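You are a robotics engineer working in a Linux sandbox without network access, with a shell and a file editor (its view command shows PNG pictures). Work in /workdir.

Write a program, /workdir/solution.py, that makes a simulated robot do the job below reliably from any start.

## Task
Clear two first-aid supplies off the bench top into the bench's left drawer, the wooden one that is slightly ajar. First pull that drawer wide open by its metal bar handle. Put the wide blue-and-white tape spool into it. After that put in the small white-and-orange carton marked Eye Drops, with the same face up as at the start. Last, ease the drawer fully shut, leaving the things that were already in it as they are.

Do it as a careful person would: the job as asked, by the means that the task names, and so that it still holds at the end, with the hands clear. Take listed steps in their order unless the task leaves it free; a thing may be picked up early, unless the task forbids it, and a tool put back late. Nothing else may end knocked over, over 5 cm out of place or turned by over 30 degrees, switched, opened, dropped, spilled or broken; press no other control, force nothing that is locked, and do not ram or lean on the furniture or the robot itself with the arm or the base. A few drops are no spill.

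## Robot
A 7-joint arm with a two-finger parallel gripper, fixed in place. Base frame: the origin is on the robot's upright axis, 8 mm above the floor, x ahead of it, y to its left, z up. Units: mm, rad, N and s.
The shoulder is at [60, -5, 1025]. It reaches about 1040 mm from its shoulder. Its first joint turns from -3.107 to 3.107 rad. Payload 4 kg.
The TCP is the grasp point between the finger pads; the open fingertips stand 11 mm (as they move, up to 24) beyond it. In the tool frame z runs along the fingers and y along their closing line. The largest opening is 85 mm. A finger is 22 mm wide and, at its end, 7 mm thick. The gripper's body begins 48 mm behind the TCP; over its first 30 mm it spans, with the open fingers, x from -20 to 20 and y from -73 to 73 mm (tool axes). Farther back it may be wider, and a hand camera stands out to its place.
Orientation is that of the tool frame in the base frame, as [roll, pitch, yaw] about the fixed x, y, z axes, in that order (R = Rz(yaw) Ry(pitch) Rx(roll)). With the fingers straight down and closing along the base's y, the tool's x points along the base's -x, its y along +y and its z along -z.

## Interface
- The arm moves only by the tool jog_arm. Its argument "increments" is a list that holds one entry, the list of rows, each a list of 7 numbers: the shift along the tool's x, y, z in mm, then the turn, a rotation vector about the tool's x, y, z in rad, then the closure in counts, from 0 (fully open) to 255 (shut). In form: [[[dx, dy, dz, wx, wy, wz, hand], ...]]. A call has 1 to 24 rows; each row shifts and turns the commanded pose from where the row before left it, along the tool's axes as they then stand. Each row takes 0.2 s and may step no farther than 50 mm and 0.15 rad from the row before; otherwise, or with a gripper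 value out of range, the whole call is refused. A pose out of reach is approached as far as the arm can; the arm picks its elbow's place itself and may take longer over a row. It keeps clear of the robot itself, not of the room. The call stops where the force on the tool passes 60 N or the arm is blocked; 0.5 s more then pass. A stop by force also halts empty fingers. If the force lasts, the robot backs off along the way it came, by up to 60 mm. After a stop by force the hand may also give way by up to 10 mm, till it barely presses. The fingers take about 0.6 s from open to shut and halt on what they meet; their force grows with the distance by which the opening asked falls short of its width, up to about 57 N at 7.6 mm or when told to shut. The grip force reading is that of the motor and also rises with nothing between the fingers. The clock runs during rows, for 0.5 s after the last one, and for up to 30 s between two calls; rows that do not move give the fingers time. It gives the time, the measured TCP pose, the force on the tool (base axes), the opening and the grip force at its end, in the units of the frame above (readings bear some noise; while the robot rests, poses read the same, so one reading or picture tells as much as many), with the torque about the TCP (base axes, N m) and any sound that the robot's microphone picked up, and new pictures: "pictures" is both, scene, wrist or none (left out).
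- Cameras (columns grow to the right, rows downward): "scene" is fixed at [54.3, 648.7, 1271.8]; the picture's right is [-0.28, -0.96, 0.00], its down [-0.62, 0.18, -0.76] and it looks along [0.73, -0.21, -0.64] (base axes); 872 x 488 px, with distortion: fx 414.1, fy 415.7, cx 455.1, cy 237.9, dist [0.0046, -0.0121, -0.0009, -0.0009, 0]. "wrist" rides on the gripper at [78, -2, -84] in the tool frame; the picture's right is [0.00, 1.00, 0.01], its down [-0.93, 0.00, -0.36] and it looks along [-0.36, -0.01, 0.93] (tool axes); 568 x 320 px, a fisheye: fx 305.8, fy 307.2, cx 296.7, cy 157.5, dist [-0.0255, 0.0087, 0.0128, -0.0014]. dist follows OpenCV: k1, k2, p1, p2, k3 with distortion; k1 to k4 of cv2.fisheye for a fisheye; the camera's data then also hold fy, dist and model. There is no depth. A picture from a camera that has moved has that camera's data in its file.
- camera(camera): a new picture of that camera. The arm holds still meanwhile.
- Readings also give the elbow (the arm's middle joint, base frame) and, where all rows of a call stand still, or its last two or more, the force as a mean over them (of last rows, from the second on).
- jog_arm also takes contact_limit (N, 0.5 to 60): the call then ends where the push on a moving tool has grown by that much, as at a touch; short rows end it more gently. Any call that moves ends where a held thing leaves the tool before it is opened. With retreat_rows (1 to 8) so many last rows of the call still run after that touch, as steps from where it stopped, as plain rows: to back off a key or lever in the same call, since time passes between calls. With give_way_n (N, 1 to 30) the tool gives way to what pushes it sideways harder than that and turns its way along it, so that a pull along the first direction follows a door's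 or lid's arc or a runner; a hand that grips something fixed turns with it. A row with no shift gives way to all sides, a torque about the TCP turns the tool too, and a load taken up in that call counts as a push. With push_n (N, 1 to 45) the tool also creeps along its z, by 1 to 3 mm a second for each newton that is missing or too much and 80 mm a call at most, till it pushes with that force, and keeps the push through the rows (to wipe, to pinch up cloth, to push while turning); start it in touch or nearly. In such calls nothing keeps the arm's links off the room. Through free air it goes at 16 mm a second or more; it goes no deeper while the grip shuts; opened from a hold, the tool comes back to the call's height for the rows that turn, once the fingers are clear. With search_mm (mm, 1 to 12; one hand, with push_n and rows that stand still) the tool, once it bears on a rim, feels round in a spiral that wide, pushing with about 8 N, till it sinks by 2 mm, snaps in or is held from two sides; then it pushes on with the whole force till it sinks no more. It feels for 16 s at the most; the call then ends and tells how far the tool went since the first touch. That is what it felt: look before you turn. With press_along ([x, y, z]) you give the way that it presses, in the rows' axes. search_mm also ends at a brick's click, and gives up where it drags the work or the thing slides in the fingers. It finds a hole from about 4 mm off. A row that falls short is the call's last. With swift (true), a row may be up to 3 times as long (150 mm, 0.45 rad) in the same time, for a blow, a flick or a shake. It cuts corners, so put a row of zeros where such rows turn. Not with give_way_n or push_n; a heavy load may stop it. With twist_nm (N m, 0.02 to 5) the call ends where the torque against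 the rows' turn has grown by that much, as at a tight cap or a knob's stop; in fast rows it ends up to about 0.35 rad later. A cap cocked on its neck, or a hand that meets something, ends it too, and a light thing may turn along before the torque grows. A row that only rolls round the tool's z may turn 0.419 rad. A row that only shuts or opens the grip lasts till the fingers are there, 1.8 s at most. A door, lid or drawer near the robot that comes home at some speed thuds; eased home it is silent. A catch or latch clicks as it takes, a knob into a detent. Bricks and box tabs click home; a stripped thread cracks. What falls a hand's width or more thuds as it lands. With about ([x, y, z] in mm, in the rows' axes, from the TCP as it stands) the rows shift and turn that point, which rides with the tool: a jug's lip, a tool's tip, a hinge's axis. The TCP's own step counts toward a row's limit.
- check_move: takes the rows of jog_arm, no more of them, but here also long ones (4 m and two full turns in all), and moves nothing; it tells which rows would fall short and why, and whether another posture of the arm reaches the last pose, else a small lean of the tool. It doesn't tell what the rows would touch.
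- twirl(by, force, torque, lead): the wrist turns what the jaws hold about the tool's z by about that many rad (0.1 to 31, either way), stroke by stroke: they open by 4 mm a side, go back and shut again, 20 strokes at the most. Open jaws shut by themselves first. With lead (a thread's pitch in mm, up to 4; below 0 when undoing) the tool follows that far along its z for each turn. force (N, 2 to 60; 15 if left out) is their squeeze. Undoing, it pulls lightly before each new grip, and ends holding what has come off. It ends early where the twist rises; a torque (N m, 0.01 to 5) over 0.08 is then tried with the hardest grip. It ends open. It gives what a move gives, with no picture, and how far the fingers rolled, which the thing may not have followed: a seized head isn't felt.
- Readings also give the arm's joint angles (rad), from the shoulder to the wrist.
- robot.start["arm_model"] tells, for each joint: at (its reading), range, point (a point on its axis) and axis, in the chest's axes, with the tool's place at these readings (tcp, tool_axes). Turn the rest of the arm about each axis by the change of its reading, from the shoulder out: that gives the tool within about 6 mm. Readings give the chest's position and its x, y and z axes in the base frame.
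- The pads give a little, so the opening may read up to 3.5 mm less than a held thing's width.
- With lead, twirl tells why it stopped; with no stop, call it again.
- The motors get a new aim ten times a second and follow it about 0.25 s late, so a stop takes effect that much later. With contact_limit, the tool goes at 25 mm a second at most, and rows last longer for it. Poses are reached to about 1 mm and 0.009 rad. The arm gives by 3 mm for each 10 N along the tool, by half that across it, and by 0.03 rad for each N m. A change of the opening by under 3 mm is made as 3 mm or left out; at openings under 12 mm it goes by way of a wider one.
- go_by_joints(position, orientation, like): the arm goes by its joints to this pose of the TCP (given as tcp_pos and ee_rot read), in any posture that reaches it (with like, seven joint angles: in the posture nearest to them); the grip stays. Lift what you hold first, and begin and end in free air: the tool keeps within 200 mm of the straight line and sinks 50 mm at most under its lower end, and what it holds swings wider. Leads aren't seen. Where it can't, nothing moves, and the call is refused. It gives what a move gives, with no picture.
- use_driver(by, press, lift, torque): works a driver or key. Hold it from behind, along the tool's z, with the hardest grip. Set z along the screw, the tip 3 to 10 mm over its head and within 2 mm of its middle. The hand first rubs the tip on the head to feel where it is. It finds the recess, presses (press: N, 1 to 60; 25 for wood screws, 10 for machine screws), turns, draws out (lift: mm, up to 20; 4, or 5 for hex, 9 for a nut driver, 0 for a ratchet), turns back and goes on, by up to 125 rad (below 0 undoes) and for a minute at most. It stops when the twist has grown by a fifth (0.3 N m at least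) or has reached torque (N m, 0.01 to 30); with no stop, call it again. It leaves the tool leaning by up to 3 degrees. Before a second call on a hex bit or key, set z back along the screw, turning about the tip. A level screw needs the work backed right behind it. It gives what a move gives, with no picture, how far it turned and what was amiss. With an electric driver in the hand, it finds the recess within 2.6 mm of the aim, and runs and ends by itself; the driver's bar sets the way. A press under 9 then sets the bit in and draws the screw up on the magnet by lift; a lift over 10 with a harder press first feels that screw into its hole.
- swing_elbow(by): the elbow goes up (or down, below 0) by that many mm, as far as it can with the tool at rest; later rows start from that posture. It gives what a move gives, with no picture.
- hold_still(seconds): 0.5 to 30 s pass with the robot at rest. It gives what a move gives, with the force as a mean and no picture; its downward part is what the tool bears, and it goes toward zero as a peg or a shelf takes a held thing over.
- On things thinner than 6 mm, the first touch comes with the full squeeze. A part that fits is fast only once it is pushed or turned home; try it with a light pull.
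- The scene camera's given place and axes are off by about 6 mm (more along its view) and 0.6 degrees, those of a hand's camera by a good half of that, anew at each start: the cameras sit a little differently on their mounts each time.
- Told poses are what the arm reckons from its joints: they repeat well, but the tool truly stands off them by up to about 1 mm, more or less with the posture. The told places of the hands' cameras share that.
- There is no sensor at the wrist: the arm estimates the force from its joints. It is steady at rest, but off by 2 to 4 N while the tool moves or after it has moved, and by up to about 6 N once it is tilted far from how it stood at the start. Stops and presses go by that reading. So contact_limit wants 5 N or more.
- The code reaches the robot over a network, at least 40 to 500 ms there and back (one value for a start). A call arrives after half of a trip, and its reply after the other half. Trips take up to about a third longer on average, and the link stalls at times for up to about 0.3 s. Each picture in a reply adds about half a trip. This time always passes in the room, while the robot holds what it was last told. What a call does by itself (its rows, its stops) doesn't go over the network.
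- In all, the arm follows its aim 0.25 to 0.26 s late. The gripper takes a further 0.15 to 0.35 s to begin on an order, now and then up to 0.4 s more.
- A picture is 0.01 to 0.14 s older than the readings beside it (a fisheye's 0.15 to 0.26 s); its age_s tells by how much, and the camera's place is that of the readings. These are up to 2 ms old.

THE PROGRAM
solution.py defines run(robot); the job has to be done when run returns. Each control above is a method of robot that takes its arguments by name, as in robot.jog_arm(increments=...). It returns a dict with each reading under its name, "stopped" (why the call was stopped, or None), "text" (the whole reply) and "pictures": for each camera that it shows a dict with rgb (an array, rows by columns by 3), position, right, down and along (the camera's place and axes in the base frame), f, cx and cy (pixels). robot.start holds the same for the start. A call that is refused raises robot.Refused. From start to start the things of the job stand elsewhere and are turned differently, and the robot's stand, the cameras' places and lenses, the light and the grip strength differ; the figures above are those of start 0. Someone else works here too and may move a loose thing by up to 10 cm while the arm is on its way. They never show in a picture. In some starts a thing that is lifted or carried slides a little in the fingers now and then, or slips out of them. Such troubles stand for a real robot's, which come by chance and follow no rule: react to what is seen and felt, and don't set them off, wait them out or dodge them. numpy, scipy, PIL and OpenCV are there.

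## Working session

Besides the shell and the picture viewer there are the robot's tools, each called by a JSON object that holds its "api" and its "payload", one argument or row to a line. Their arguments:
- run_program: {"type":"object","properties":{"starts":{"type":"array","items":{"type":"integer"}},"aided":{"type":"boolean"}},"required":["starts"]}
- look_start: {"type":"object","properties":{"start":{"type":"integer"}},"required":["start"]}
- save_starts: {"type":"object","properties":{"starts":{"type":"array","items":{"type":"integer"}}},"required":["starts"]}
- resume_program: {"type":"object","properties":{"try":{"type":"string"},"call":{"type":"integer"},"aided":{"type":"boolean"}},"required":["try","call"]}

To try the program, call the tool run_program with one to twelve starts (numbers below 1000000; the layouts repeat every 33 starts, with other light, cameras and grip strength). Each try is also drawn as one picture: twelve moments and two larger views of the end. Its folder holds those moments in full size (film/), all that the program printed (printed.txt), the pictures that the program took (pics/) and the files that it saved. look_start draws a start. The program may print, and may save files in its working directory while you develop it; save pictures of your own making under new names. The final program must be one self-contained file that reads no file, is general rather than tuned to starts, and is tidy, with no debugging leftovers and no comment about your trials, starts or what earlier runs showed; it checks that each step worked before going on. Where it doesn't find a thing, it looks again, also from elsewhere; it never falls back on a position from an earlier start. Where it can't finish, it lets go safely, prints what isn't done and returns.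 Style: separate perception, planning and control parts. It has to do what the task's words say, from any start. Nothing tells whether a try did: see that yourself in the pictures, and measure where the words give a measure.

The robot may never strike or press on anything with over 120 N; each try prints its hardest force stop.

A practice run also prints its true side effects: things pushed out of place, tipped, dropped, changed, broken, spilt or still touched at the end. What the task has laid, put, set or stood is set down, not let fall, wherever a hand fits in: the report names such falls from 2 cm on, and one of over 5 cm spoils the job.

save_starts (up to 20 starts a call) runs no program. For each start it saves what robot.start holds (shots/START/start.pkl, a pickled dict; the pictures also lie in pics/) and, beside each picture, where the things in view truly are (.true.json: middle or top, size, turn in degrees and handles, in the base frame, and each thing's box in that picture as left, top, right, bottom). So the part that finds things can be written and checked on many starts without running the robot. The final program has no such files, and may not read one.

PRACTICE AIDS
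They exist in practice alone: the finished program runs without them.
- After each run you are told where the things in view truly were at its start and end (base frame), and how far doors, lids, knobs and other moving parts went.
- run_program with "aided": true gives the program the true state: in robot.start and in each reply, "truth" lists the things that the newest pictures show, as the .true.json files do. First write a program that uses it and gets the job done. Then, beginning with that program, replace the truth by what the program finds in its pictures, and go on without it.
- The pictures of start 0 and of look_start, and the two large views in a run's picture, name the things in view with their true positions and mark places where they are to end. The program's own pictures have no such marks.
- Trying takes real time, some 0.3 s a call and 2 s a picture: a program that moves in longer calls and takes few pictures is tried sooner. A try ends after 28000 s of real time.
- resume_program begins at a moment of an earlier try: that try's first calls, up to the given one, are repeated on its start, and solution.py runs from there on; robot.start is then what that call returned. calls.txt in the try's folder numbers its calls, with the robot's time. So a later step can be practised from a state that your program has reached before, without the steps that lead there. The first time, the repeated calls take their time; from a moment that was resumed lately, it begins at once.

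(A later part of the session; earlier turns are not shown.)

```bash
cd /workdir && python3 -c "
import pickle,json,numpy as np
for s in range(40):
    d=pickle.load(open(f'shots/{s}/start.pkl','rb'))
    t=json.load(open(f'shots/{s}/pics/000_scene.true.json'))['things']
    w=json.load(open(f'shots/{s}/pics/000_wrist.true.json'))['things']
    print(s,d['tcp_pos'],d['ee_rot'],d['pictures']['scene']['position'],d['pictures']['scene']['along'], d['chest position'],[x['name'][:4] for x in w])
    for x in t:
        print('    ',{k:v for k,v in x.items() if k not in ('moves',)})
"
python3 -c "
from PIL import Image
for k in range(0,36,6):
    im=Image.new('RGB',(872*2,488*3))
    for i in range(6):
        im.paste(Image.open(f'/workdir/shots/{k+i}/pics/000_scene.png'),((i%2)*872,(i//2)*488))
    im.save(f'/workdir/pics/m_scene{k}.png')
for k in range(0,36,12):
    im=Image.new('RGB',(568*3,320*4))
    for i in range(12):
        im.paste(Image.open(f'/workdir/shots/{k+i}/pics/000_wrist.png'),((i%3)*568,(i//3)*320))
    im.save(f'/workdir/pics/m_wrist{k}.png')
"
```

```text
0 [514.4, 175.0, 996.7] [-3.141, 0.0, -3.14] [  54.3  648.7 1271.8] [ 0.7348 -0.2118 -0.6444] [-0.1, 0.0, 1024.8] ['left', 'tape', 'eye ']
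     {'name': 'left bench drawer', 'centre': [784.0, 359.0, 591.0], 'handles': [[589.0, 362.0, 616.0]], 'axis': [-1.0, 0.01, 0.0], 'now': 37.5, 'shut_open': [0.0, 309.0], 'box': [370, 235, 631, 327]}
     {'name': 'tape spool', 'centre': [717.0, 484.0, 734.0], 'size': [34.0, 34.0, 25.0], 'yaw': -112.0, 'tilt': 0, 'foot_top_z': [722.0, 747.0], 'box': [433, 213, 449, 233]}
     {'name': 'eye drop carton', 'centre': [781.0, 95.0, 736.0], 'size': [53.0, 31.0, 28.0], 'yaw': -146.0, 'tilt': 0, 'foot_top_z': [722.0, 750.0], 'box': [576, 168, 603, 190]}
1 [519.5, -158.5, 949.2] [3.142, 0.0, -3.141] [ 223.6  496.8 1202.7] [ 0.6167 -0.544  -0.569 ] [-0.0, -0.1, 1024.7] ['left', 'tape', 'eye ']
     {'name': 'left bench drawer', 'centre': [884.0, 3.0, 524.0], 'handles': [[735.0, 128.0, 546.0]], 'axis': [-0.77, 0.64, 0.0], 'now': 37.3, 'shut_open': [0.0, 308.0], 'box': [299, 281, 528, 319]}
     {'name': 'tape spool', 'centre': [859.0, -252.0, 650.0], 'size': [37.0, 37.0, 24.0], 'yaw': 55.0, 'tilt': 0, 'foot_top_z': [638.0, 662.0], 'box': [476, 200, 489, 213]}
     {'name': 'eye drop carton', 'centre': [733.0, -101.0, 651.0], 'size': [49.0, 28.0, 25.0], 'yaw': -24.0, 'tilt': 0, 'foot_top_z': [638.0, 663.0], 'box': [471, 232, 488, 251]}
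2 [505.5, -200.1, 1030.9] [3.142, 0.0, -3.14] [  54.6  647.9 1299.4] [ 0.7838 -0.356  -0.5089] [0.1, 0.1, 1024.8] ['left', 'tape', 'eye ']
     {'name': 'left bench drawer', 'centre': [866.0, -305.0, 617.0], 'handles': [[705.0, -152.0, 642.0]], 'axis': [-0.73, 0.69, 0.0], 'now': 42.6, 'shut_open': [0.0, 351.0], 'box': [497, 223, 707, 291]}
     {'name': 'tape spool', 'centre': [685.0, -298.0, 764.0], 'size': [43.0, 43.0, 26.0], 'yaw': 102.0, 'tilt': 0, 'foot_top_z': [751.0, 777.0], 'box': [629, 219, 646, 231]}
     {'name': 'eye drop carton', 'centre': [594.0, -491.0, 767.0], 'size': [58.0, 33.0, 31.0], 'yaw': 41.0, 'tilt': 0, 'foot_top_z': [751.0, 782.0], 'box': [690, 217, 715, 233]}
3 [375.0, 324.1, 960.7] [3.141, 0.0, -3.14] [ 223.9 -496.3 1223.8] [ 0.6656  0.6309 -0.3987] [0.1, 0.0, 1024.7] ['left', 'tape', 'eye ']
     {'name': 'left bench drawer', 'centre': [345.0, 760.0, 544.0], 'handles': [[334.0, 562.0, 566.0]], 'axis': [-0.06, -1.0, 0.0], 'now': 38.0, 'shut_open': [0.0, 313.0], 'box': [105, 283, 322, 390]}
     {'name': 'tape spool', 'centre': [323.0, 806.0, 674.0], 'size': [39.0, 39.0, 26.0], 'yaw': 143.0, 'tilt': 0, 'foot_top_z': [661.0, 687.0], 'box': [200, 276, 214, 287]}
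     {'name': 'eye drop carton', 'centre': [483.0, 727.0, 675.0], 'size': [50.0, 28.0, 27.0], 'yaw': -18.0, 'tilt': 0, 'foot_top_z': [661.0, 688.0], 'box': [252, 267, 269, 279]}
4 [388.2, 245.2, 1011.6] [-3.141, -0.001, -3.142] [ 221.7  496.2 1251.7] [ 0.285  -0.6396 -0.7139] [0.1, 0.1, 1024.9] ['left', 'tape', 'eye ']
     {'name': 'left bench drawer', 'centre': [786.0, 336.0, 572.0], 'handles': [[590.0, 327.0, 596.0]], 'axis': [-1.0, -0.05, 0.0], 'now': 37.7, 'shut_open': [0.0, 311.0], 'box': [192, 246, 384, 486]}
     {'name': 'tape spool', 'centre': [693.0, 100.0, 711.0], 'size': [35.0, 35.0, 26.0], 'yaw': -154.0, 'tilt': 0, 'foot_top_z': [698.0, 725.0], 'box': [338, 233, 354, 249]}
     {'name': 'eye drop carton', 'centre': [779.0, 88.0, 712.0], 'size': [54.0, 31.0, 28.0], 'yaw': -157.0, 'tilt': 0, 'foot_top_z': [698.0, 727.0], 'box': [312, 223, 336, 237]}
5 [524.9, -140.2, 961.8] [-3.141, 0.0, -3.141] [ 399.7 -644.8 1049.8] [-0.0501  0.8896 -0.454 ] [0.0, -0.1, 1024.7] ['left', 'tape', 'eye ']
     {'name': 'left bench drawer', 'centre': [850.0, -89.0, 530.0], 'handles': [[715.0, -234.0, 553.0]], 'axis': [-0.68, -0.73, 0.0], 'now': 37.8, 'shut_open': [0.0, 312.0], 'box': [509, 285, 896, 522]}
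     {'name': 'tape spool', 'centre': [932.0, 39.0, 659.0], 'size': [37.0, 37.0, 22.0], 'yaw': -71.0, 'tilt': 0, 'foot_top_z': [648.0, 670.0], 'box': [682, 256, 704, 272]}
     {'name': 'eye drop carton', 'centre': [893.0, -172.0, 662.0], 'size': [52.0, 30.0, 28.0], 'yaw': 108.0, 'tilt': 0, 'foot_top_z': [648.0, 676.0], 'box': [718, 306, 765, 341]}
6 [271.1, 371.1, 1043.3] [-3.141, 0.0, 3.14] [  53.4  646.  1131.6] [ 0.5697 -0.677  -0.466 ] [0.0, 0.1, 1024.9] ['left', 'tape', 'eye ']
     {'name': 'left bench drawer', 'centre': [684.0, 461.0, 609.0], 'handles': [[482.0, 455.0, 634.0]], 'axis': [-1.0, -0.03, 0.0], 'now': 38.7, 'shut_open': [0.0, 319.0], 'box': [159, 267, 427, 480]}
     {'name': 'tape spool', 'centre': [566.0, 214.0, 757.0], 'size': [39.0, 39.0, 27.0], 'yaw': -126.0, 'tilt': 0, 'foot_top_z': [744.0, 771.0], 'box': [394, 247, 409, 262]}
     {'name': 'eye drop carton', 'centre': [712.0, 380.0, 759.0], 'size': [53.0, 30.0, 30.0], 'yaw': -115.0, 'tilt': 0, 'foot_top_z': [744.0, 774.0], 'box': [307, 250, 331, 269]}
7 [190.1, -418.5, 1046.8] [-3.141, 0.0, 3.141] [ 402.2  644.6 1128.7] [ 0.3807 -0.9214 -0.0777] [-0.1, 0.2, 1024.9] ['left', 'tape', 'eye ']
     {'name': 'left bench drawer', 'centre': [414.0, -650.0, 604.0], 'handles': [[404.0, -431.0, 629.0]], 'axis': [-0.05, 1.0, 0.0], 'now': 42.2, 'shut_open': [0.0, 348.0], 'box': [480, 338, 739, 423]}
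     {'name': 'tape spool', 'centre': [425.0, -764.0, 748.0], 'size': [44.0, 44.0, 25.0], 'yaw': 141.0, 'tilt': 0, 'foot_top_z': [735.0, 761.0], 'box': [586, 302, 601, 312]}
     {'name': 'eye drop carton', 'centre': [362.0, -732.0, 750.0], 'size': [56.0, 32.0, 28.0], 'yaw': 9.0, 'tilt': 0, 'foot_top_z': [735.0, 764.0], 'box': [604, 305, 624, 317]}
8 [435.9, 323.0, 980.4] [-3.14, -0.002, -3.14] [  54.8  499.1 1141.7] [ 0.8222 -0.1582 -0.5467] [-0.1, -0.0, 1024.8] ['left', 'tape', 'eye ']
     {'name': 'left bench drawer', 'centre': [886.0, 62.0, 619.0], 'handles': [[722.0, 214.0, 645.0]], 'axis': [-0.73, 0.68, 0.0], 'now': 42.9, 'shut_open': [0.0, 354.0], 'box': [401, 202, 695, 340]}
     {'name': 'tape spool', 'centre': [816.0, -261.0, 768.0], 'size': [40.0, 40.0, 27.0], 'yaw': 151.0, 'tilt': 0, 'foot_top_z': [755.0, 782.0], 'box': [681, 179, 704, 196]}
     {'name': 'eye drop carton', 'centre': [738.0, -24.0, 770.0], 'size': [58.0, 33.0, 30.0], 'yaw': -92.0, 'tilt': 0, 'foot_top_z': [755.0, 784.0], 'box': [604, 199, 639, 219]}
9 [352.0, 241.5, 1013.6] [3.142, 0.0, -3.141] [  54.2 -496.9 1180.6] [ 0.7185  0.5301 -0.4503] [0.1, -0.1, 1024.8] ['left', 'tape', 'eye ']
     {'name': 'left bench drawer', 'centre': [877.0, -207.0, 656.0], 'handles': [[725.0, -53.0, 683.0]], 'axis': [-0.7, 0.71, 0.0], 'now': 41.6, 'shut_open': [0.0, 343.0], 'box': [448, 200, 536, 394]}
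     {'name': 'tape spool', 'centre': [875.0, -147.0, 815.0], 'size': [38.0, 38.0, 31.0], 'yaw': -150.0, 'tilt': 0, 'foot_top_z': [800.0, 831.0], 'box': [513, 204, 531, 222]}
     {'name': 'eye drop carton', 'centre': [752.0, -435.0, 816.0], 'size': [58.0, 33.0, 32.0], 'yaw': 131.0, 'tilt': 0, 'foot_top_z': [800.0, 832.0], 'box': [615, 257, 659, 282]}
10 [176.3, 498.8, 921.7] [3.14, 0.0, 3.141] [ 219.4 -495.3 1210.1] [-0.0912  0.7932 -0.602 ] [0.1, -0.0, 1024.8] ['left', 'tape', 'eye ']
     {'name': 'left bench drawer', 'centre': [713.0, 399.0, 531.0], 'handles': [[518.0, 416.0, 554.0]], 'axis': [-1.0, 0.09, 0.0], 'now': 37.6, 'shut_open': [0.0, 310.0], 'box': [549, 196, 589, 347]}
     {'name': 'tape spool', 'centre': [660.0, 149.0, 661.0], 'size': [35.0, 35.0, 25.0], 'yaw': 144.0, 'tilt': 0, 'foot_top_z': [649.0, 674.0], 'box': [638, 285, 659, 304]}
     {'name': 'eye drop carton', 'centre': [712.0, 283.0, 661.0], 'size': [50.0, 28.0, 25.0], 'yaw': -123.0, 'tilt': 0, 'foot_top_z': [649.0, 674.0], 'box': [640, 248, 660, 269]}
11 [486.0, -85.7, 993.4] [3.141, 0.0, 3.141] [  50.8  645.5 1279.2] [ 0.1303 -0.7659 -0.6296] [0.0, -0.1, 1025.0] ['left', 'tape', 'eye ']
     {'name': 'left bench drawer', 'centre': [828.0, 169.0, 598.0], 'handles': [[680.0, 306.0, 623.0]], 'axis': [-0.73, 0.68, 0.0], 'now': 38.7, 'shut_open': [0.0, 319.0], 'box': [-19, 279, 286, 465]}
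     {'name': 'tape spool', 'centre': [900.0, 9.0, 743.0], 'size': [35.0, 35.0, 27.0], 'yaw': 101.0, 'tilt': 0, 'foot_top_z': [730.0, 757.0], 'box': [104, 219, 129, 237]}
     {'name': 'eye drop carton', 'centre': [633.0, 1.0, 745.0], 'size': [52.0, 30.0, 30.0], 'yaw': 86.0, 'tilt': 0, 'foot_top_z': [730.0, 760.0], 'box': [210, 224, 240, 250]}
12 [375.5, 394.9, 944.0] [-3.141, 0.0, -3.141] [ 399.1  645.4 1105.4] [-0.1611 -0.7882 -0.5939] [-0.0, 0.1, 1024.9] ['left', 'tape', 'eye ']
     {'name': 'left bench drawer', 'centre': [851.0, 31.0, 584.0], 'handles': [[710.0, 195.0, 609.0]], 'axis': [-0.65, 0.76, 0.0], 'now': 41.5, 'shut_open': [0.0, 342.0], 'box': [-5, 224, 344, 495]}
     {'name': 'tape spool', 'centre': [632.0, -77.0, 726.0], 'size': [42.0, 42.0, 25.0], 'yaw': -73.0, 'tilt': 0, 'foot_top_z': [713.0, 739.0], 'box': [243, 189, 271, 212]}
     {'name': 'eye drop carton', 'centre': [841.0, -58.0, 728.0], 'size': [59.0, 34.0, 30.0], 'yaw': 64.0, 'tilt': 0, 'foot_top_z': [713.0, 743.0], 'box': [107, 200, 159, 233]}
13 [506.3, -191.0, 1020.3] [-3.14, 0.002, 3.14] [  51.5  495.4 1257.7] [ 0.2577 -0.7804 -0.5697] [0.1, -0.1, 1024.8] ['left', 'tape', 'eye ']
     {'name': 'left bench drawer', 'centre': [837.0, -61.0, 577.0], 'handles': [[673.0, 81.0, 601.0]], 'axis': [-0.76, 0.65, 0.0], 'now': 41.6, 'shut_open': [0.0, 343.0], 'box': [81, 266, 389, 404]}
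     {'name': 'tape spool', 'centre': [793.0, 39.0, 718.0], 'size': [38.0, 38.0, 26.0], 'yaw': -22.0, 'tilt': 0, 'foot_top_z': [705.0, 731.0], 'box': [213, 270, 235, 289]}
     {'name': 'eye drop carton', 'centre': [830.0, -95.0, 720.0], 'size': [55.0, 32.0, 29.0], 'yaw': 152.0, 'tilt': 0, 'foot_top_z': [705.0, 734.0], 'box': [243, 235, 265, 257]}
14 [451.6, -86.4, 1077.3] [3.141, 0.0, 3.14] [  52.   646.1 1312.3] [ 0.3404 -0.6657 -0.6641] [-0.1, -0.1, 1024.8] ['left', 'tape', 'eye ']
     {'name': 'left bench drawer', 'centre': [750.0, 426.0, 630.0], 'handles': [[534.0, 427.0, 656.0]], 'axis': [-1.0, 0.0, 0.0], 'now': 41.5, 'shut_open': [0.0, 342.0], 'box': [127, 228, 376, 471]}
     {'name': 'tape spool', 'centre': [885.0, 448.0, 781.0], 'size': [43.0, 43.0, 26.0], 'yaw': 130.0, 'tilt': 0, 'foot_top_z': [768.0, 794.0], 'box': [166, 242, 193, 261]}
     {'name': 'eye drop carton', 'centre': [736.0, 197.0, 783.0], 'size': [56.0, 32.0, 30.0], 'yaw': -21.0, 'tilt': 0, 'foot_top_z': [768.0, 798.0], 'box': [290, 203, 311, 224]}
15 [541.5, -45.5, 1013.7] [-3.142, 0.0, 3.14] [ 219.2  644.6 1125.1] [-0.1237 -0.9175 -0.3781] [-0.1, 0.0, 1024.8] ['left', 'tape', 'eye ']
     {'name': 'left bench drawer', 'centre': [809.0, -229.0, 602.0], 'handles': [[657.0, -63.0, 627.0]], 'axis': [-0.67, 0.74, 0.0], 'now': 43.1, 'shut_open': [0.0, 356.0], 'box': [51, 262, 361, 430]}
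     {'name': 'tape spool', 'centre': [691.0, -175.0, 747.0], 'size': [42.0, 42.0, 26.0], 'yaw': 138.0, 'tilt': 0, 'foot_top_z': [734.0, 761.0], 'box': [244, 266, 264, 280]}
     {'name': 'eye drop carton', 'centre': [607.0, -404.0, 749.0], 'size': [60.0, 35.0, 30.0], 'yaw': 155.0, 'tilt': 0, 'foot_top_z': [734.0, 764.0], 'box': [298, 236, 320, 249]}
16 [458.6, -31.8, 1059.7] [3.14, 0.0, 3.141] [ 224.4  498.3 1326.3] [ 0.7517 -0.2945 -0.59  ] [-0.1, -0.0, 1024.7] ['left', 'tape', 'eye ']
     {'name': 'left bench drawer', 'centre': [893.0, -101.0, 643.0], 'handles': [[725.0, 33.0, 670.0]], 'axis': [-0.78, 0.62, 0.0], 'now': 41.2, 'shut_open': [0.0, 340.0], 'box': [412, 257, 673, 347]}
     {'name': 'tape spool', 'centre': [685.0, -212.0, 798.0], 'size': [42.0, 42.0, 29.0], 'yaw': 23.0, 'tilt': 0, 'foot_top_z': [783.0, 812.0], 'box': [618, 249, 640, 269]}
     {'name': 'eye drop carton', 'centre': [769.0, -339.0, 800.0], 'size': [54.0, 31.0, 32.0], 'yaw': 55.0, 'tilt': 0, 'foot_top_z': [783.0, 816.0], 'box': [627, 222, 655, 241]}
17 [537.6, -78.9, 954.4] [-3.141, 0.0, 3.141] [ 402.7  646.7 1276.3] [ 0.4466 -0.5607 -0.6972] [-0.0, -0.2, 1024.9] ['left', 'tape', 'eye ']
     {'name': 'left bench drawer', 'centre': [844.0, 57.0, 596.0], 'handles': [[702.0, 192.0, 620.0]], 'axis': [-0.73, 0.69, 0.0], 'now': 37.7, 'shut_open': [0.0, 311.0], 'box': [311, 237, 539, 292]}
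     {'name': 'tape spool', 'centre': [831.0, -208.0, 740.0], 'size': [37.0, 37.0, 26.0], 'yaw': -111.0, 'tilt': 0, 'foot_top_z': [726.0, 753.0], 'box': [467, 150, 480, 163]}
     {'name': 'eye drop carton', 'centre': [736.0, -138.0, 742.0], 'size': [54.0, 31.0, 31.0], 'yaw': -136.0, 'tilt': 0, 'foot_top_z': [726.0, 757.0], 'box': [478, 168, 501, 184]}
18 [280.8, -327.4, 888.4] [-3.141, 0.0, 3.14] [ 398.7  494.7 1063.7] [-0.2208 -0.9017 -0.3716] [-0.2, -0.1, 1024.9] ['left', 'tape', 'eye ']
     {'name': 'left bench drawer', 'centre': [356.0, -779.0, 544.0], 'handles': [[366.0, -585.0, 566.0]], 'axis': [0.05, 1.0, 0.0], 'now': 37.3, 'shut_open': [0.0, 308.0], 'box': [275, 235, 473, 286]}
     {'name': 'tape spool', 'centre': [444.0, -707.0, 673.0], 'size': [35.0, 35.0, 24.0], 'yaw': -119.0, 'tilt': 0, 'foot_top_z': [661.0, 685.0], 'box': [342, 215, 355, 226]}
     {'name': 'eye drop carton', 'centre': [76.0, -751.0, 674.0], 'size': [48.0, 28.0, 26.0], 'yaw': 54.0, 'tilt': 0, 'foot_top_z': [661.0, 688.0], 'box': [455, 201, 468, 213]}
19 [533.5, 57.3, 1030.6] [3.14, -0.002, 3.14] [ 404.3  498.7 1269.6] [ 0.7397 -0.2199 -0.6359] [0.0, -0.0, 1024.9] ['left', 'tape', 'eye ']
     {'name': 'left bench drawer', 'centre': [895.0, 83.0, 589.0], 'handles': [[727.0, 229.0, 613.0]], 'axis': [-0.75, 0.66, 0.0], 'now': 42.7, 'shut_open': [0.0, 353.0], 'box': [410, 276, 665, 391]}
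     {'name': 'tape spool', 'centre': [747.0, -225.0, 729.0], 'size': [44.0, 44.0, 24.0], 'yaw': -93.0, 'tilt': 0, 'foot_top_z': [717.0, 741.0], 'box': [647, 263, 670, 280]}
     {'name': 'eye drop carton', 'centre': [633.0, -123.0, 731.0], 'size': [55.0, 32.0, 28.0], 'yaw': 51.0, 'tilt': 0, 'foot_top_z': [717.0, 745.0], 'box': [650, 299, 685, 323]}
20 [486.9, -25.9, 867.5] [-3.141, -0.002, 3.14] [ 398.4  495.1 1029.3] [-0.2634 -0.8224 -0.5043] [0.0, 0.2, 1024.8] ['left', 'tape', 'eye ']
     {'name': 'left bench drawer', 'centre': [806.0, -284.0, 511.0], 'handles': [[660.0, -156.0, 532.0]], 'axis': [-0.75, 0.66, 0.0], 'now': 37.3, 'shut_open': [0.0, 308.0], 'box': [16, 216, 319, 434]}
     {'name': 'tape spool', 'centre': [747.0, -161.0, 634.0], 'size': [36.0, 36.0, 22.0], 'yaw': 96.0, 'tilt': 0, 'foot_top_z': [623.0, 645.0], 'box': [160, 257, 187, 278]}
     {'name': 'eye drop carton', 'centre': [768.0, -283.0, 635.0], 'size': [53.0, 30.0, 24.0], 'yaw': -84.0, 'tilt': 0, 'foot_top_z': [623.0, 647.0], 'box': [168, 227, 193, 250]}
21 [220.1, -403.8, 1055.1] [-3.142, 0.001, 3.14] [ 223.6  646.  1372.9] [ 0.6151 -0.6851 -0.3903] [0.1, 0.2, 1024.9] ['left', 'tape', 'eye ']
     {'name': 'left bench drawer', 'centre': [533.0, -632.0, 687.0], 'handles': [[507.0, -412.0, 715.0]], 'axis': [-0.12, 0.99, 0.0], 'now': 42.5, 'shut_open': [0.0, 351.0], 'box': [482, 263, 724, 375]}
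     {'name': 'tape spool', 'centre': [628.0, -549.0, 851.0], 'size': [41.0, 41.0, 31.0], 'yaw': 178.0, 'tilt': 0, 'foot_top_z': [836.0, 867.0], 'box': [557, 245, 572, 259]}
     {'name': 'eye drop carton', 'centre': [231.0, -674.0, 852.0], 'size': [59.0, 34.0, 32.0], 'yaw': -146.0, 'tilt': 0, 'foot_top_z': [836.0, 868.0], 'box': [703, 268, 735, 284]}
22 [270.5, 382.6, 961.4] [-3.141, 0.0, -3.141] [ 400.2  645.2 1105. ] [ 0.0278 -0.8136 -0.5807] [-0.1, -0.0, 1024.8] ['left', 'tape', 'eye ']
     {'name': 'left bench drawer', 'centre': [852.0, 116.0, 584.0], 'handles': [[697.0, 266.0, 608.0]], 'axis': [-0.72, 0.7, 0.0], 'now': 41.4, 'shut_open': [0.0, 342.0], 'box': [30, 238, 403, 462]}
     {'name': 'tape spool', 'centre': [1025.0, 44.0, 725.0], 'size': [39.0, 39.0, 27.0], 'yaw': -129.0, 'tilt': 0, 'foot_top_z': [711.0, 739.0], 'box': [165, 214, 191, 233]}
     {'name': 'eye drop carton', 'centre': [618.0, -44.0, 725.0], 'size': [56.0, 32.0, 28.0], 'yaw': -124.0, 'tilt': 0, 'foot_top_z': [711.0, 739.0], 'box': [343, 198, 368, 220]}
23 [-108.3, 420.9, 938.3] [3.141, 0.0, 3.141] [ 397.1  499.4 1301.4] [-0.5051 -0.1037 -0.8568] [0.1, 0.1, 1025.0] ['left', 'tape', 'eye ']
     {'name': 'left bench drawer', 'centre': [185.0, 846.0, 594.0], 'handles': [[170.0, 626.0, 619.0]], 'axis': [-0.07, -1.0, 0.0], 'now': 42.3, 'shut_open': [0.0, 349.0], 'box': [496, 222, 544, 524]}
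     {'name': 'tape spool', 'centre': [61.0, 861.0, 740.0], 'size': [40.0, 40.0, 28.0], 'yaw': -52.0, 'tilt': 0, 'foot_top_z': [726.0, 754.0], 'box': [623, 282, 650, 306]}
     {'name': 'eye drop carton', 'centre': [205.0, 794.0, 740.0], 'size': [57.0, 32.0, 29.0], 'yaw': -79.0, 'tilt': 0, 'foot_top_z': [726.0, 755.0], 'box': [590, 345, 632, 367]}
24 [503.9, 214.2, 908.0] [3.141, 0.0, -3.142] [ 224.3  649.6 1236.1] [ 0.7343 -0.0612 -0.6761] [0.1, 0.1, 1024.7] ['left', 'tape', 'eye ']
     {'name': 'left bench drawer', 'centre': [799.0, 352.0, 557.0], 'handles': [[597.0, 375.0, 580.0]], 'axis': [-0.99, 0.11, 0.0], 'now': 38.9, 'shut_open': [0.0, 321.0], 'box': [408, 307, 689, 344]}
     {'name': 'tape spool', 'centre': [721.0, 101.0, 690.0], 'size': [37.0, 37.0, 24.0], 'yaw': -150.0, 'tilt': 0, 'foot_top_z': [679.0, 702.0], 'box': [644, 247, 667, 267]}
     {'name': 'eye drop carton', 'centre': [848.0, 148.0, 693.0], 'size': [51.0, 29.0, 29.0], 'yaw': 31.0, 'tilt': 0, 'foot_top_z': [679.0, 707.0], 'box': [596, 211, 625, 233]}
25 [446.8, 109.4, 1027.1] [-3.14, 0.002, 3.14] [ 225.1  497.2 1139.9] [ 0.8624 -0.4758 -0.1727] [0.1, -0.0, 1024.7] ['left', 'tape', 'eye ']
     {'name': 'left bench drawer', 'centre': [866.0, -280.0, 616.0], 'handles': [[724.0, -141.0, 641.0]], 'axis': [-0.71, 0.7, 0.0], 'now': 38.2, 'shut_open': [0.0, 315.0], 'box': [445, 338, 690, 423]}
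     {'name': 'tape spool', 'centre': [692.0, -485.0, 763.0], 'size': [35.0, 35.0, 28.0], 'yaw': 7.0, 'tilt': 0, 'foot_top_z': [749.0, 777.0], 'box': [644, 311, 660, 326]}
     {'name': 'eye drop carton', 'centre': [762.0, -297.0, 764.0], 'size': [49.0, 28.0, 29.0], 'yaw': 95.0, 'tilt': 0, 'foot_top_z': [749.0, 778.0], 'box': [578, 314, 599, 331]}
26 [77.1, -537.4, 902.7] [3.14, 0.0, 3.141] [ 402.1  644.6 1098.4] [ 0.3637 -0.9314  0.0119] [0.0, 0.0, 1025.0] ['left', 'tape', 'eye ']
     {'name': 'left bench drawer', 'centre': [296.0, -783.0, 575.0], 'handles': [[315.0, -591.0, 598.0]], 'axis': [0.1, 1.0, 0.0], 'now': 36.9, 'shut_open': [0.0, 305.0], 'box': [518, 393, 743, 481]}
     {'name': 'tape spool', 'centre': [83.0, -876.0, 712.0], 'size': [37.0, 37.0, 26.0], 'yaw': -178.0, 'tilt': 0, 'foot_top_z': [699.0, 725.0], 'box': [685, 371, 699, 383]}
     {'name': 'eye drop carton', 'centre': [39.0, -716.0, 713.0], 'size': [52.0, 30.0, 28.0], 'yaw': 48.0, 'tilt': 0, 'foot_top_z': [699.0, 727.0], 'box': [713, 385, 734, 401]}
27 [539.9, -84.0, 941.6] [3.142, 0.0, 3.141] [ 403.9  645.8 1123.1] [ 0.6648 -0.7257 -0.1773] [0.1, -0.1, 1024.9] ['left', 'tape', 'eye ']
     {'name': 'left bench drawer', 'centre': [917.0, -151.0, 599.0], 'handles': [[794.0, 0.0, 624.0]], 'axis': [-0.63, 0.77, 0.0], 'now': 37.3, 'shut_open': [0.0, 307.0], 'box': [407, 349, 630, 402]}
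     {'name': 'tape spool', 'centre': [828.0, -219.0, 743.0], 'size': [35.0, 35.0, 27.0], 'yaw': -109.0, 'tilt': 0, 'foot_top_z': [730.0, 757.0], 'box': [542, 307, 555, 319]}
     {'name': 'eye drop carton', 'centre': [770.0, -301.0, 745.0], 'size': [50.0, 29.0, 30.0], 'yaw': 58.0, 'tilt': 0, 'foot_top_z': [730.0, 760.0], 'box': [569, 303, 589, 317]}
28 [376.0, -264.6, 1021.9] [3.141, 0.0, 3.142] [ 225.3  648.  1156.9] [ 0.8895 -0.3503 -0.2933] [0.0, 0.0, 1024.7] ['left', 'tape', 'eye ']
     {'name': 'left bench drawer', 'centre': [880.0, -10.0, 632.0], 'handles': [[711.0, 125.0, 659.0]], 'axis': [-0.78, 0.63, 0.0], 'now': 41.5, 'shut_open': [0.0, 343.0], 'box': [454, 292, 705, 379]}
     {'name': 'tape spool', 'centre': [776.0, -110.0, 786.0], 'size': [39.0, 39.0, 26.0], 'yaw': 29.0, 'tilt': 0, 'foot_top_z': [773.0, 799.0], 'box': [602, 269, 618, 283]}
     {'name': 'eye drop carton', 'centre': [826.0, -168.0, 788.0], 'size': [59.0, 34.0, 31.0], 'yaw': -108.0, 'tilt': 0, 'foot_top_z': [773.0, 803.0], 'box': [598, 260, 622, 273]}
29 [-46.8, -457.2, 1035.4] [-3.141, -0.002, 3.141] [ 400.6  494.3 1355.1] [ 0.0927 -0.97   -0.2246] [-0.1, -0.0, 1025.0] ['left', 'tape', 'eye ']
     {'name': 'left bench drawer', 'centre': [364.0, -763.0, 669.0], 'handles': [[373.0, -542.0, 696.0]], 'axis': [0.04, 1.0, 0.0], 'now': 42.4, 'shut_open': [0.0, 350.0], 'box': [387, 343, 580, 397]}
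     {'name': 'tape spool', 'centre': [346.0, -656.0, 828.0], 'size': [42.0, 42.0, 29.0], 'yaw': 43.0, 'tilt': 0, 'foot_top_z': [814.0, 842.0], 'box': [482, 320, 493, 332]}
     {'name': 'eye drop carton', 'centre': [214.0, -750.0, 830.0], 'size': [55.0, 31.0, 33.0], 'yaw': -149.0, 'tilt': 0, 'foot_top_z': [814.0, 846.0], 'box': [513, 310, 530, 324]}
30 [-43.5, 509.3, 912.2] [3.141, 0.0, -3.142] [ 397.5 -495.  1039. ] [-0.4385  0.8543 -0.2791] [-0.1, -0.1, 1024.9] ['left', 'tape', 'eye ']
     {'name': 'left bench drawer', 'centre': [378.0, 726.0, 519.0], 'handles': [[224.0, 606.0, 541.0]], 'axis': [-0.79, -0.62, 0.0], 'now': 37.5, 'shut_open': [0.0, 309.0], 'box': [505, 251, 616, 359]}
     {'name': 'tape spool', 'centre': [479.0, 640.0, 644.0], 'size': [35.0, 35.0, 22.0], 'yaw': 37.0, 'tilt': 0, 'foot_top_z': [633.0, 655.0], 'box': [615, 269, 630, 280]}
     {'name': 'eye drop carton', 'centre': [410.0, 628.0, 646.0], 'size': [50.0, 28.0, 25.0], 'yaw': 35.0, 'tilt': 0, 'foot_top_z': [633.0, 658.0], 'box': [586, 266, 608, 278]}
31 [480.8, -260.5, 971.2] [-3.142, 0.0, 3.141] [ 403.3  646.6 1263.6] [ 0.5765 -0.5873 -0.5682] [0.1, -0.0, 1024.8] ['left', 'tape', 'eye ']
     {'name': 'left bench drawer', 'centre': [906.0, 2.0, 583.0], 'handles': [[742.0, 151.0, 607.0]], 'axis': [-0.74, 0.67, 0.0], 'now': 42.4, 'shut_open': [0.0, 350.0], 'box': [339, 289, 606, 338]}
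     {'name': 'tape spool', 'centre': [845.0, -226.0, 723.0], 'size': [39.0, 39.0, 26.0], 'yaw': 138.0, 'tilt': 0, 'foot_top_z': [710.0, 736.0], 'box': [523, 207, 537, 221]}
     {'name': 'eye drop carton', 'centre': [834.0, -48.0, 725.0], 'size': [60.0, 34.0, 29.0], 'yaw': -117.0, 'tilt': 0, 'foot_top_z': [710.0, 740.0], 'box': [485, 229, 512, 248]}
32 [476.2, 261.7, 951.3] [-3.141, 0.0, 3.141] [ 225.3  498.9 1081.2] [ 0.9071 -0.1806 -0.3801] [-0.1, -0.0, 1024.9] ['left', 'tape', 'eye ']
     {'name': 'left bench drawer', 'centre': [857.0, -158.0, 534.0], 'handles': [[710.0, -19.0, 556.0]], 'axis': [-0.73, 0.69, 0.0], 'now': 38.7, 'shut_open': [0.0, 319.0], 'box': [493, 297, 808, 433]}
     {'name': 'tape spool', 'centre': [789.0, -334.0, 663.0], 'size': [37.0, 37.0, 25.0], 'yaw': 49.0, 'tilt': 0, 'foot_top_z': [651.0, 676.0], 'box': [691, 282, 714, 299]}
     {'name': 'eye drop carton', 'centre': [761.0, -214.0, 664.0], 'size': [51.0, 29.0, 26.0], 'yaw': 74.0, 'tilt': 0, 'foot_top_z': [651.0, 677.0], 'box': [658, 293, 690, 309]}
33 [481.3, 252.2, 982.8] [3.142, 0.0, -3.141] [  55.1  501.2 1113.1] [ 0.8744  0.2069 -0.4389] [0.1, 0.0, 1024.9] ['left', 'tape', 'eye ']
     {'name': 'left bench drawer', 'centre': [784.0, 359.0, 591.0], 'handles': [[589.0, 362.0, 616.0]], 'axis': [-1.0, 0.01, 0.0], 'now': 37.5, 'shut_open': [0.0, 309.0], 'box': [446, 311, 744, 403]}
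     {'name': 'tape spool', 'centre': [717.0, 484.0, 734.0], 'size': [34.0, 34.0, 25.0], 'yaw': -112.0, 'tilt': 0, 'foot_top_z': [722.0, 747.0], 'box': [516, 272, 532, 289]}
     {'name': 'eye drop carton', 'centre': [781.0, 95.0, 736.0], 'size': [53.0, 31.0, 28.0], 'yaw': -146.0, 'tilt': 0, 'foot_top_z': [722.0, 750.0], 'box': [682, 273, 719, 298]}
34 [444.0, 124.8, 854.5] [3.141, 0.0, 3.141] [ 219.7  495.6 1042.2] [-0.0595 -0.7542 -0.6539] [-0.1, 0.1, 1024.9] ['left', 'tape', 'eye ']
     {'name': 'left bench drawer', 'centre': [884.0, 3.0, 524.0], 'handles': [[735.0, 128.0, 546.0]], 'axis': [-0.77, 0.64, 0.0], 'now': 37.3, 'shut_open': [0.0, 308.0], 'box': [-55, 228, 289, 468]}
     {'name': 'tape spool', 'centre': [859.0, -252.0, 650.0], 'size': [37.0, 37.0, 24.0], 'yaw': 55.0, 'tilt': 0, 'foot_top_z': [638.0, 662.0], 'box': [156, 179, 180, 194]}
     {'name': 'eye drop carton', 'centre': [733.0, -101.0, 651.0], 'size': [49.0, 28.0, 25.0], 'yaw': -24.0, 'tilt': 0, 'foot_top_z': [638.0, 663.0], 'box': [170, 209, 205, 229]}
35 [433.7, -151.2, 1062.8] [3.14, 0.0, -3.14] [  54.4 -501.1 1298.9] [ 0.7672 -0.1882 -0.6132] [-0.1, 0.0, 1024.6] ['left', 'tape', 'eye ']
     {'name': 'left bench drawer', 'centre': [866.0, -305.0, 617.0], 'handles': [[705.0, -152.0, 642.0]], 'axis': [-0.73, 0.69, 0.0], 'now': 42.6, 'shut_open': [0.0, 351.0], 'box': [209, 253, 368, 357]}
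     {'name': 'tape spool', 'centre': [685.0, -298.0, 764.0], 'size': [43.0, 43.0, 26.0], 'yaw': 102.0, 'tilt': 0, 'foot_top_z': [751.0, 777.0], 'box': [293, 267, 312, 283]}
     {'name': 'eye drop carton', 'centre': [594.0, -491.0, 767.0], 'size': [58.0, 33.0, 31.0], 'yaw': 41.0, 'tilt': 0, 'foot_top_z': [751.0, 782.0], 'box': [360, 274, 384, 297]}
36 [500.0, 213.0, 962.0] [3.141, 0.0, 3.14] [ 218.  -495.7 1222.7] [-0.354   0.7315 -0.5827] [0.1, -0.1, 1024.8] ['left', 'tape', 'eye ']
     {'name': 'left bench drawer', 'centre': [345.0, 759.0, 544.0], 'handles': [[334.0, 562.0, 566.0]], 'axis': [-0.06, -1.0, 0.0], 'now': 38.0, 'shut_open': [0.0, 313.0], 'box': [538, 200, 761, 292]}
     {'name': 'tape spool', 'centre': [323.0, 806.0, 674.0], 'size': [39.0, 39.0, 26.0], 'yaw': 143.0, 'tilt': 0, 'foot_top_z': [661.0, 687.0], 'box': [640, 173, 656, 187]}
     {'name': 'eye drop carton', 'centre': [484.0, 727.0, 675.0], 'size': [50.0, 28.0, 27.0], 'yaw': -18.0, 'tilt': 0, 'foot_top_z': [661.0, 688.0], 'box': [694, 194, 717, 211]}
37 [573.7, 61.5, 920.2] [-3.142, 0.002, -3.142] [  54.5  650.4 1252.2] [ 0.7804  0.0674 -0.6216] [-0.2, -0.1, 1024.8] ['left', 'tape', 'eye ']
     {'name': 'left bench drawer', 'centre': [786.0, 336.0, 572.0], 'handles': [[590.0, 327.0, 596.0]], 'axis': [-1.0, -0.05, 0.0], 'now': 37.7, 'shut_open': [0.0, 311.0], 'box': [455, 292, 704, 336]}
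     {'name': 'tape spool', 'centre': [693.0, 100.0, 711.0], 'size': [35.0, 35.0, 26.0], 'yaw': -154.0, 'tilt': 0, 'foot_top_z': [698.0, 725.0], 'box': [666, 260, 688, 279]}
     {'name': 'eye drop carton', 'centre': [779.0, 88.0, 712.0], 'size': [54.0, 31.0, 28.0], 'yaw': -157.0, 'tilt': 0, 'foot_top_z': [698.0, 727.0], 'box': [651, 235, 681, 258]}
38 [385.2, -218.9, 885.2] [3.141, 0.0, 3.141] [ 218.7 -646.3 1208.2] [-0.2172  0.6437 -0.7338] [-0.1, 0.0, 1024.9] ['left', 'tape', 'eye ']
     {'name': 'left bench drawer', 'centre': [850.0, -89.0, 530.0], 'handles': [[715.0, -234.0, 553.0]], 'axis': [-0.68, -0.73, 0.0], 'now': 37.8, 'shut_open': [0.0, 312.0], 'box': [584, 256, 922, 519]}
     {'name': 'tape spool', 'centre': [932.0, 39.0, 659.0], 'size': [37.0, 37.0, 22.0], 'yaw': -71.0, 'tilt': 0, 'foot_top_z': [648.0, 670.0], 'box': [763, 259, 792, 276]}
     {'name': 'eye drop carton', 'centre': [893.0, -172.0, 662.0], 'size': [52.0, 30.0, 28.0], 'yaw': 108.0, 'tilt': 0, 'foot_top_z': [648.0, 676.0], 'box': [785, 322, 845, 355]}
39 [459.0, 21.6, 1041.3] [3.141, -0.002, 3.141] [  54.9  650.  1291.1] [ 0.8342  0.0024 -0.5515] [0.0, 0.1, 1024.7] ['left', 'tape', 'eye ']
     {'name': 'left bench drawer', 'centre': [684.0, 461.0, 609.0], 'handles': [[482.0, 455.0, 634.0]], 'axis': [-1.0, -0.03, 0.0], 'now': 38.7, 'shut_open': [0.0, 319.0], 'box': [385, 323, 603, 358]}
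     {'name': 'tape spool', 'centre': [566.0, 214.0, 757.0], 'size': [39.0, 39.0, 27.0], 'yaw': -126.0, 'tilt': 0, 'foot_top_z': [744.0, 771.0], 'box': [573, 290, 593, 308]}
     {'name': 'eye drop carton', 'centre': [712.0, 380.0, 759.0], 'size': [53.0, 30.0, 30.0], 'yaw': -115.0, 'tilt': 0, 'foot_top_z': [744.0, 774.0], 'box': [499, 256, 519, 273]}
```

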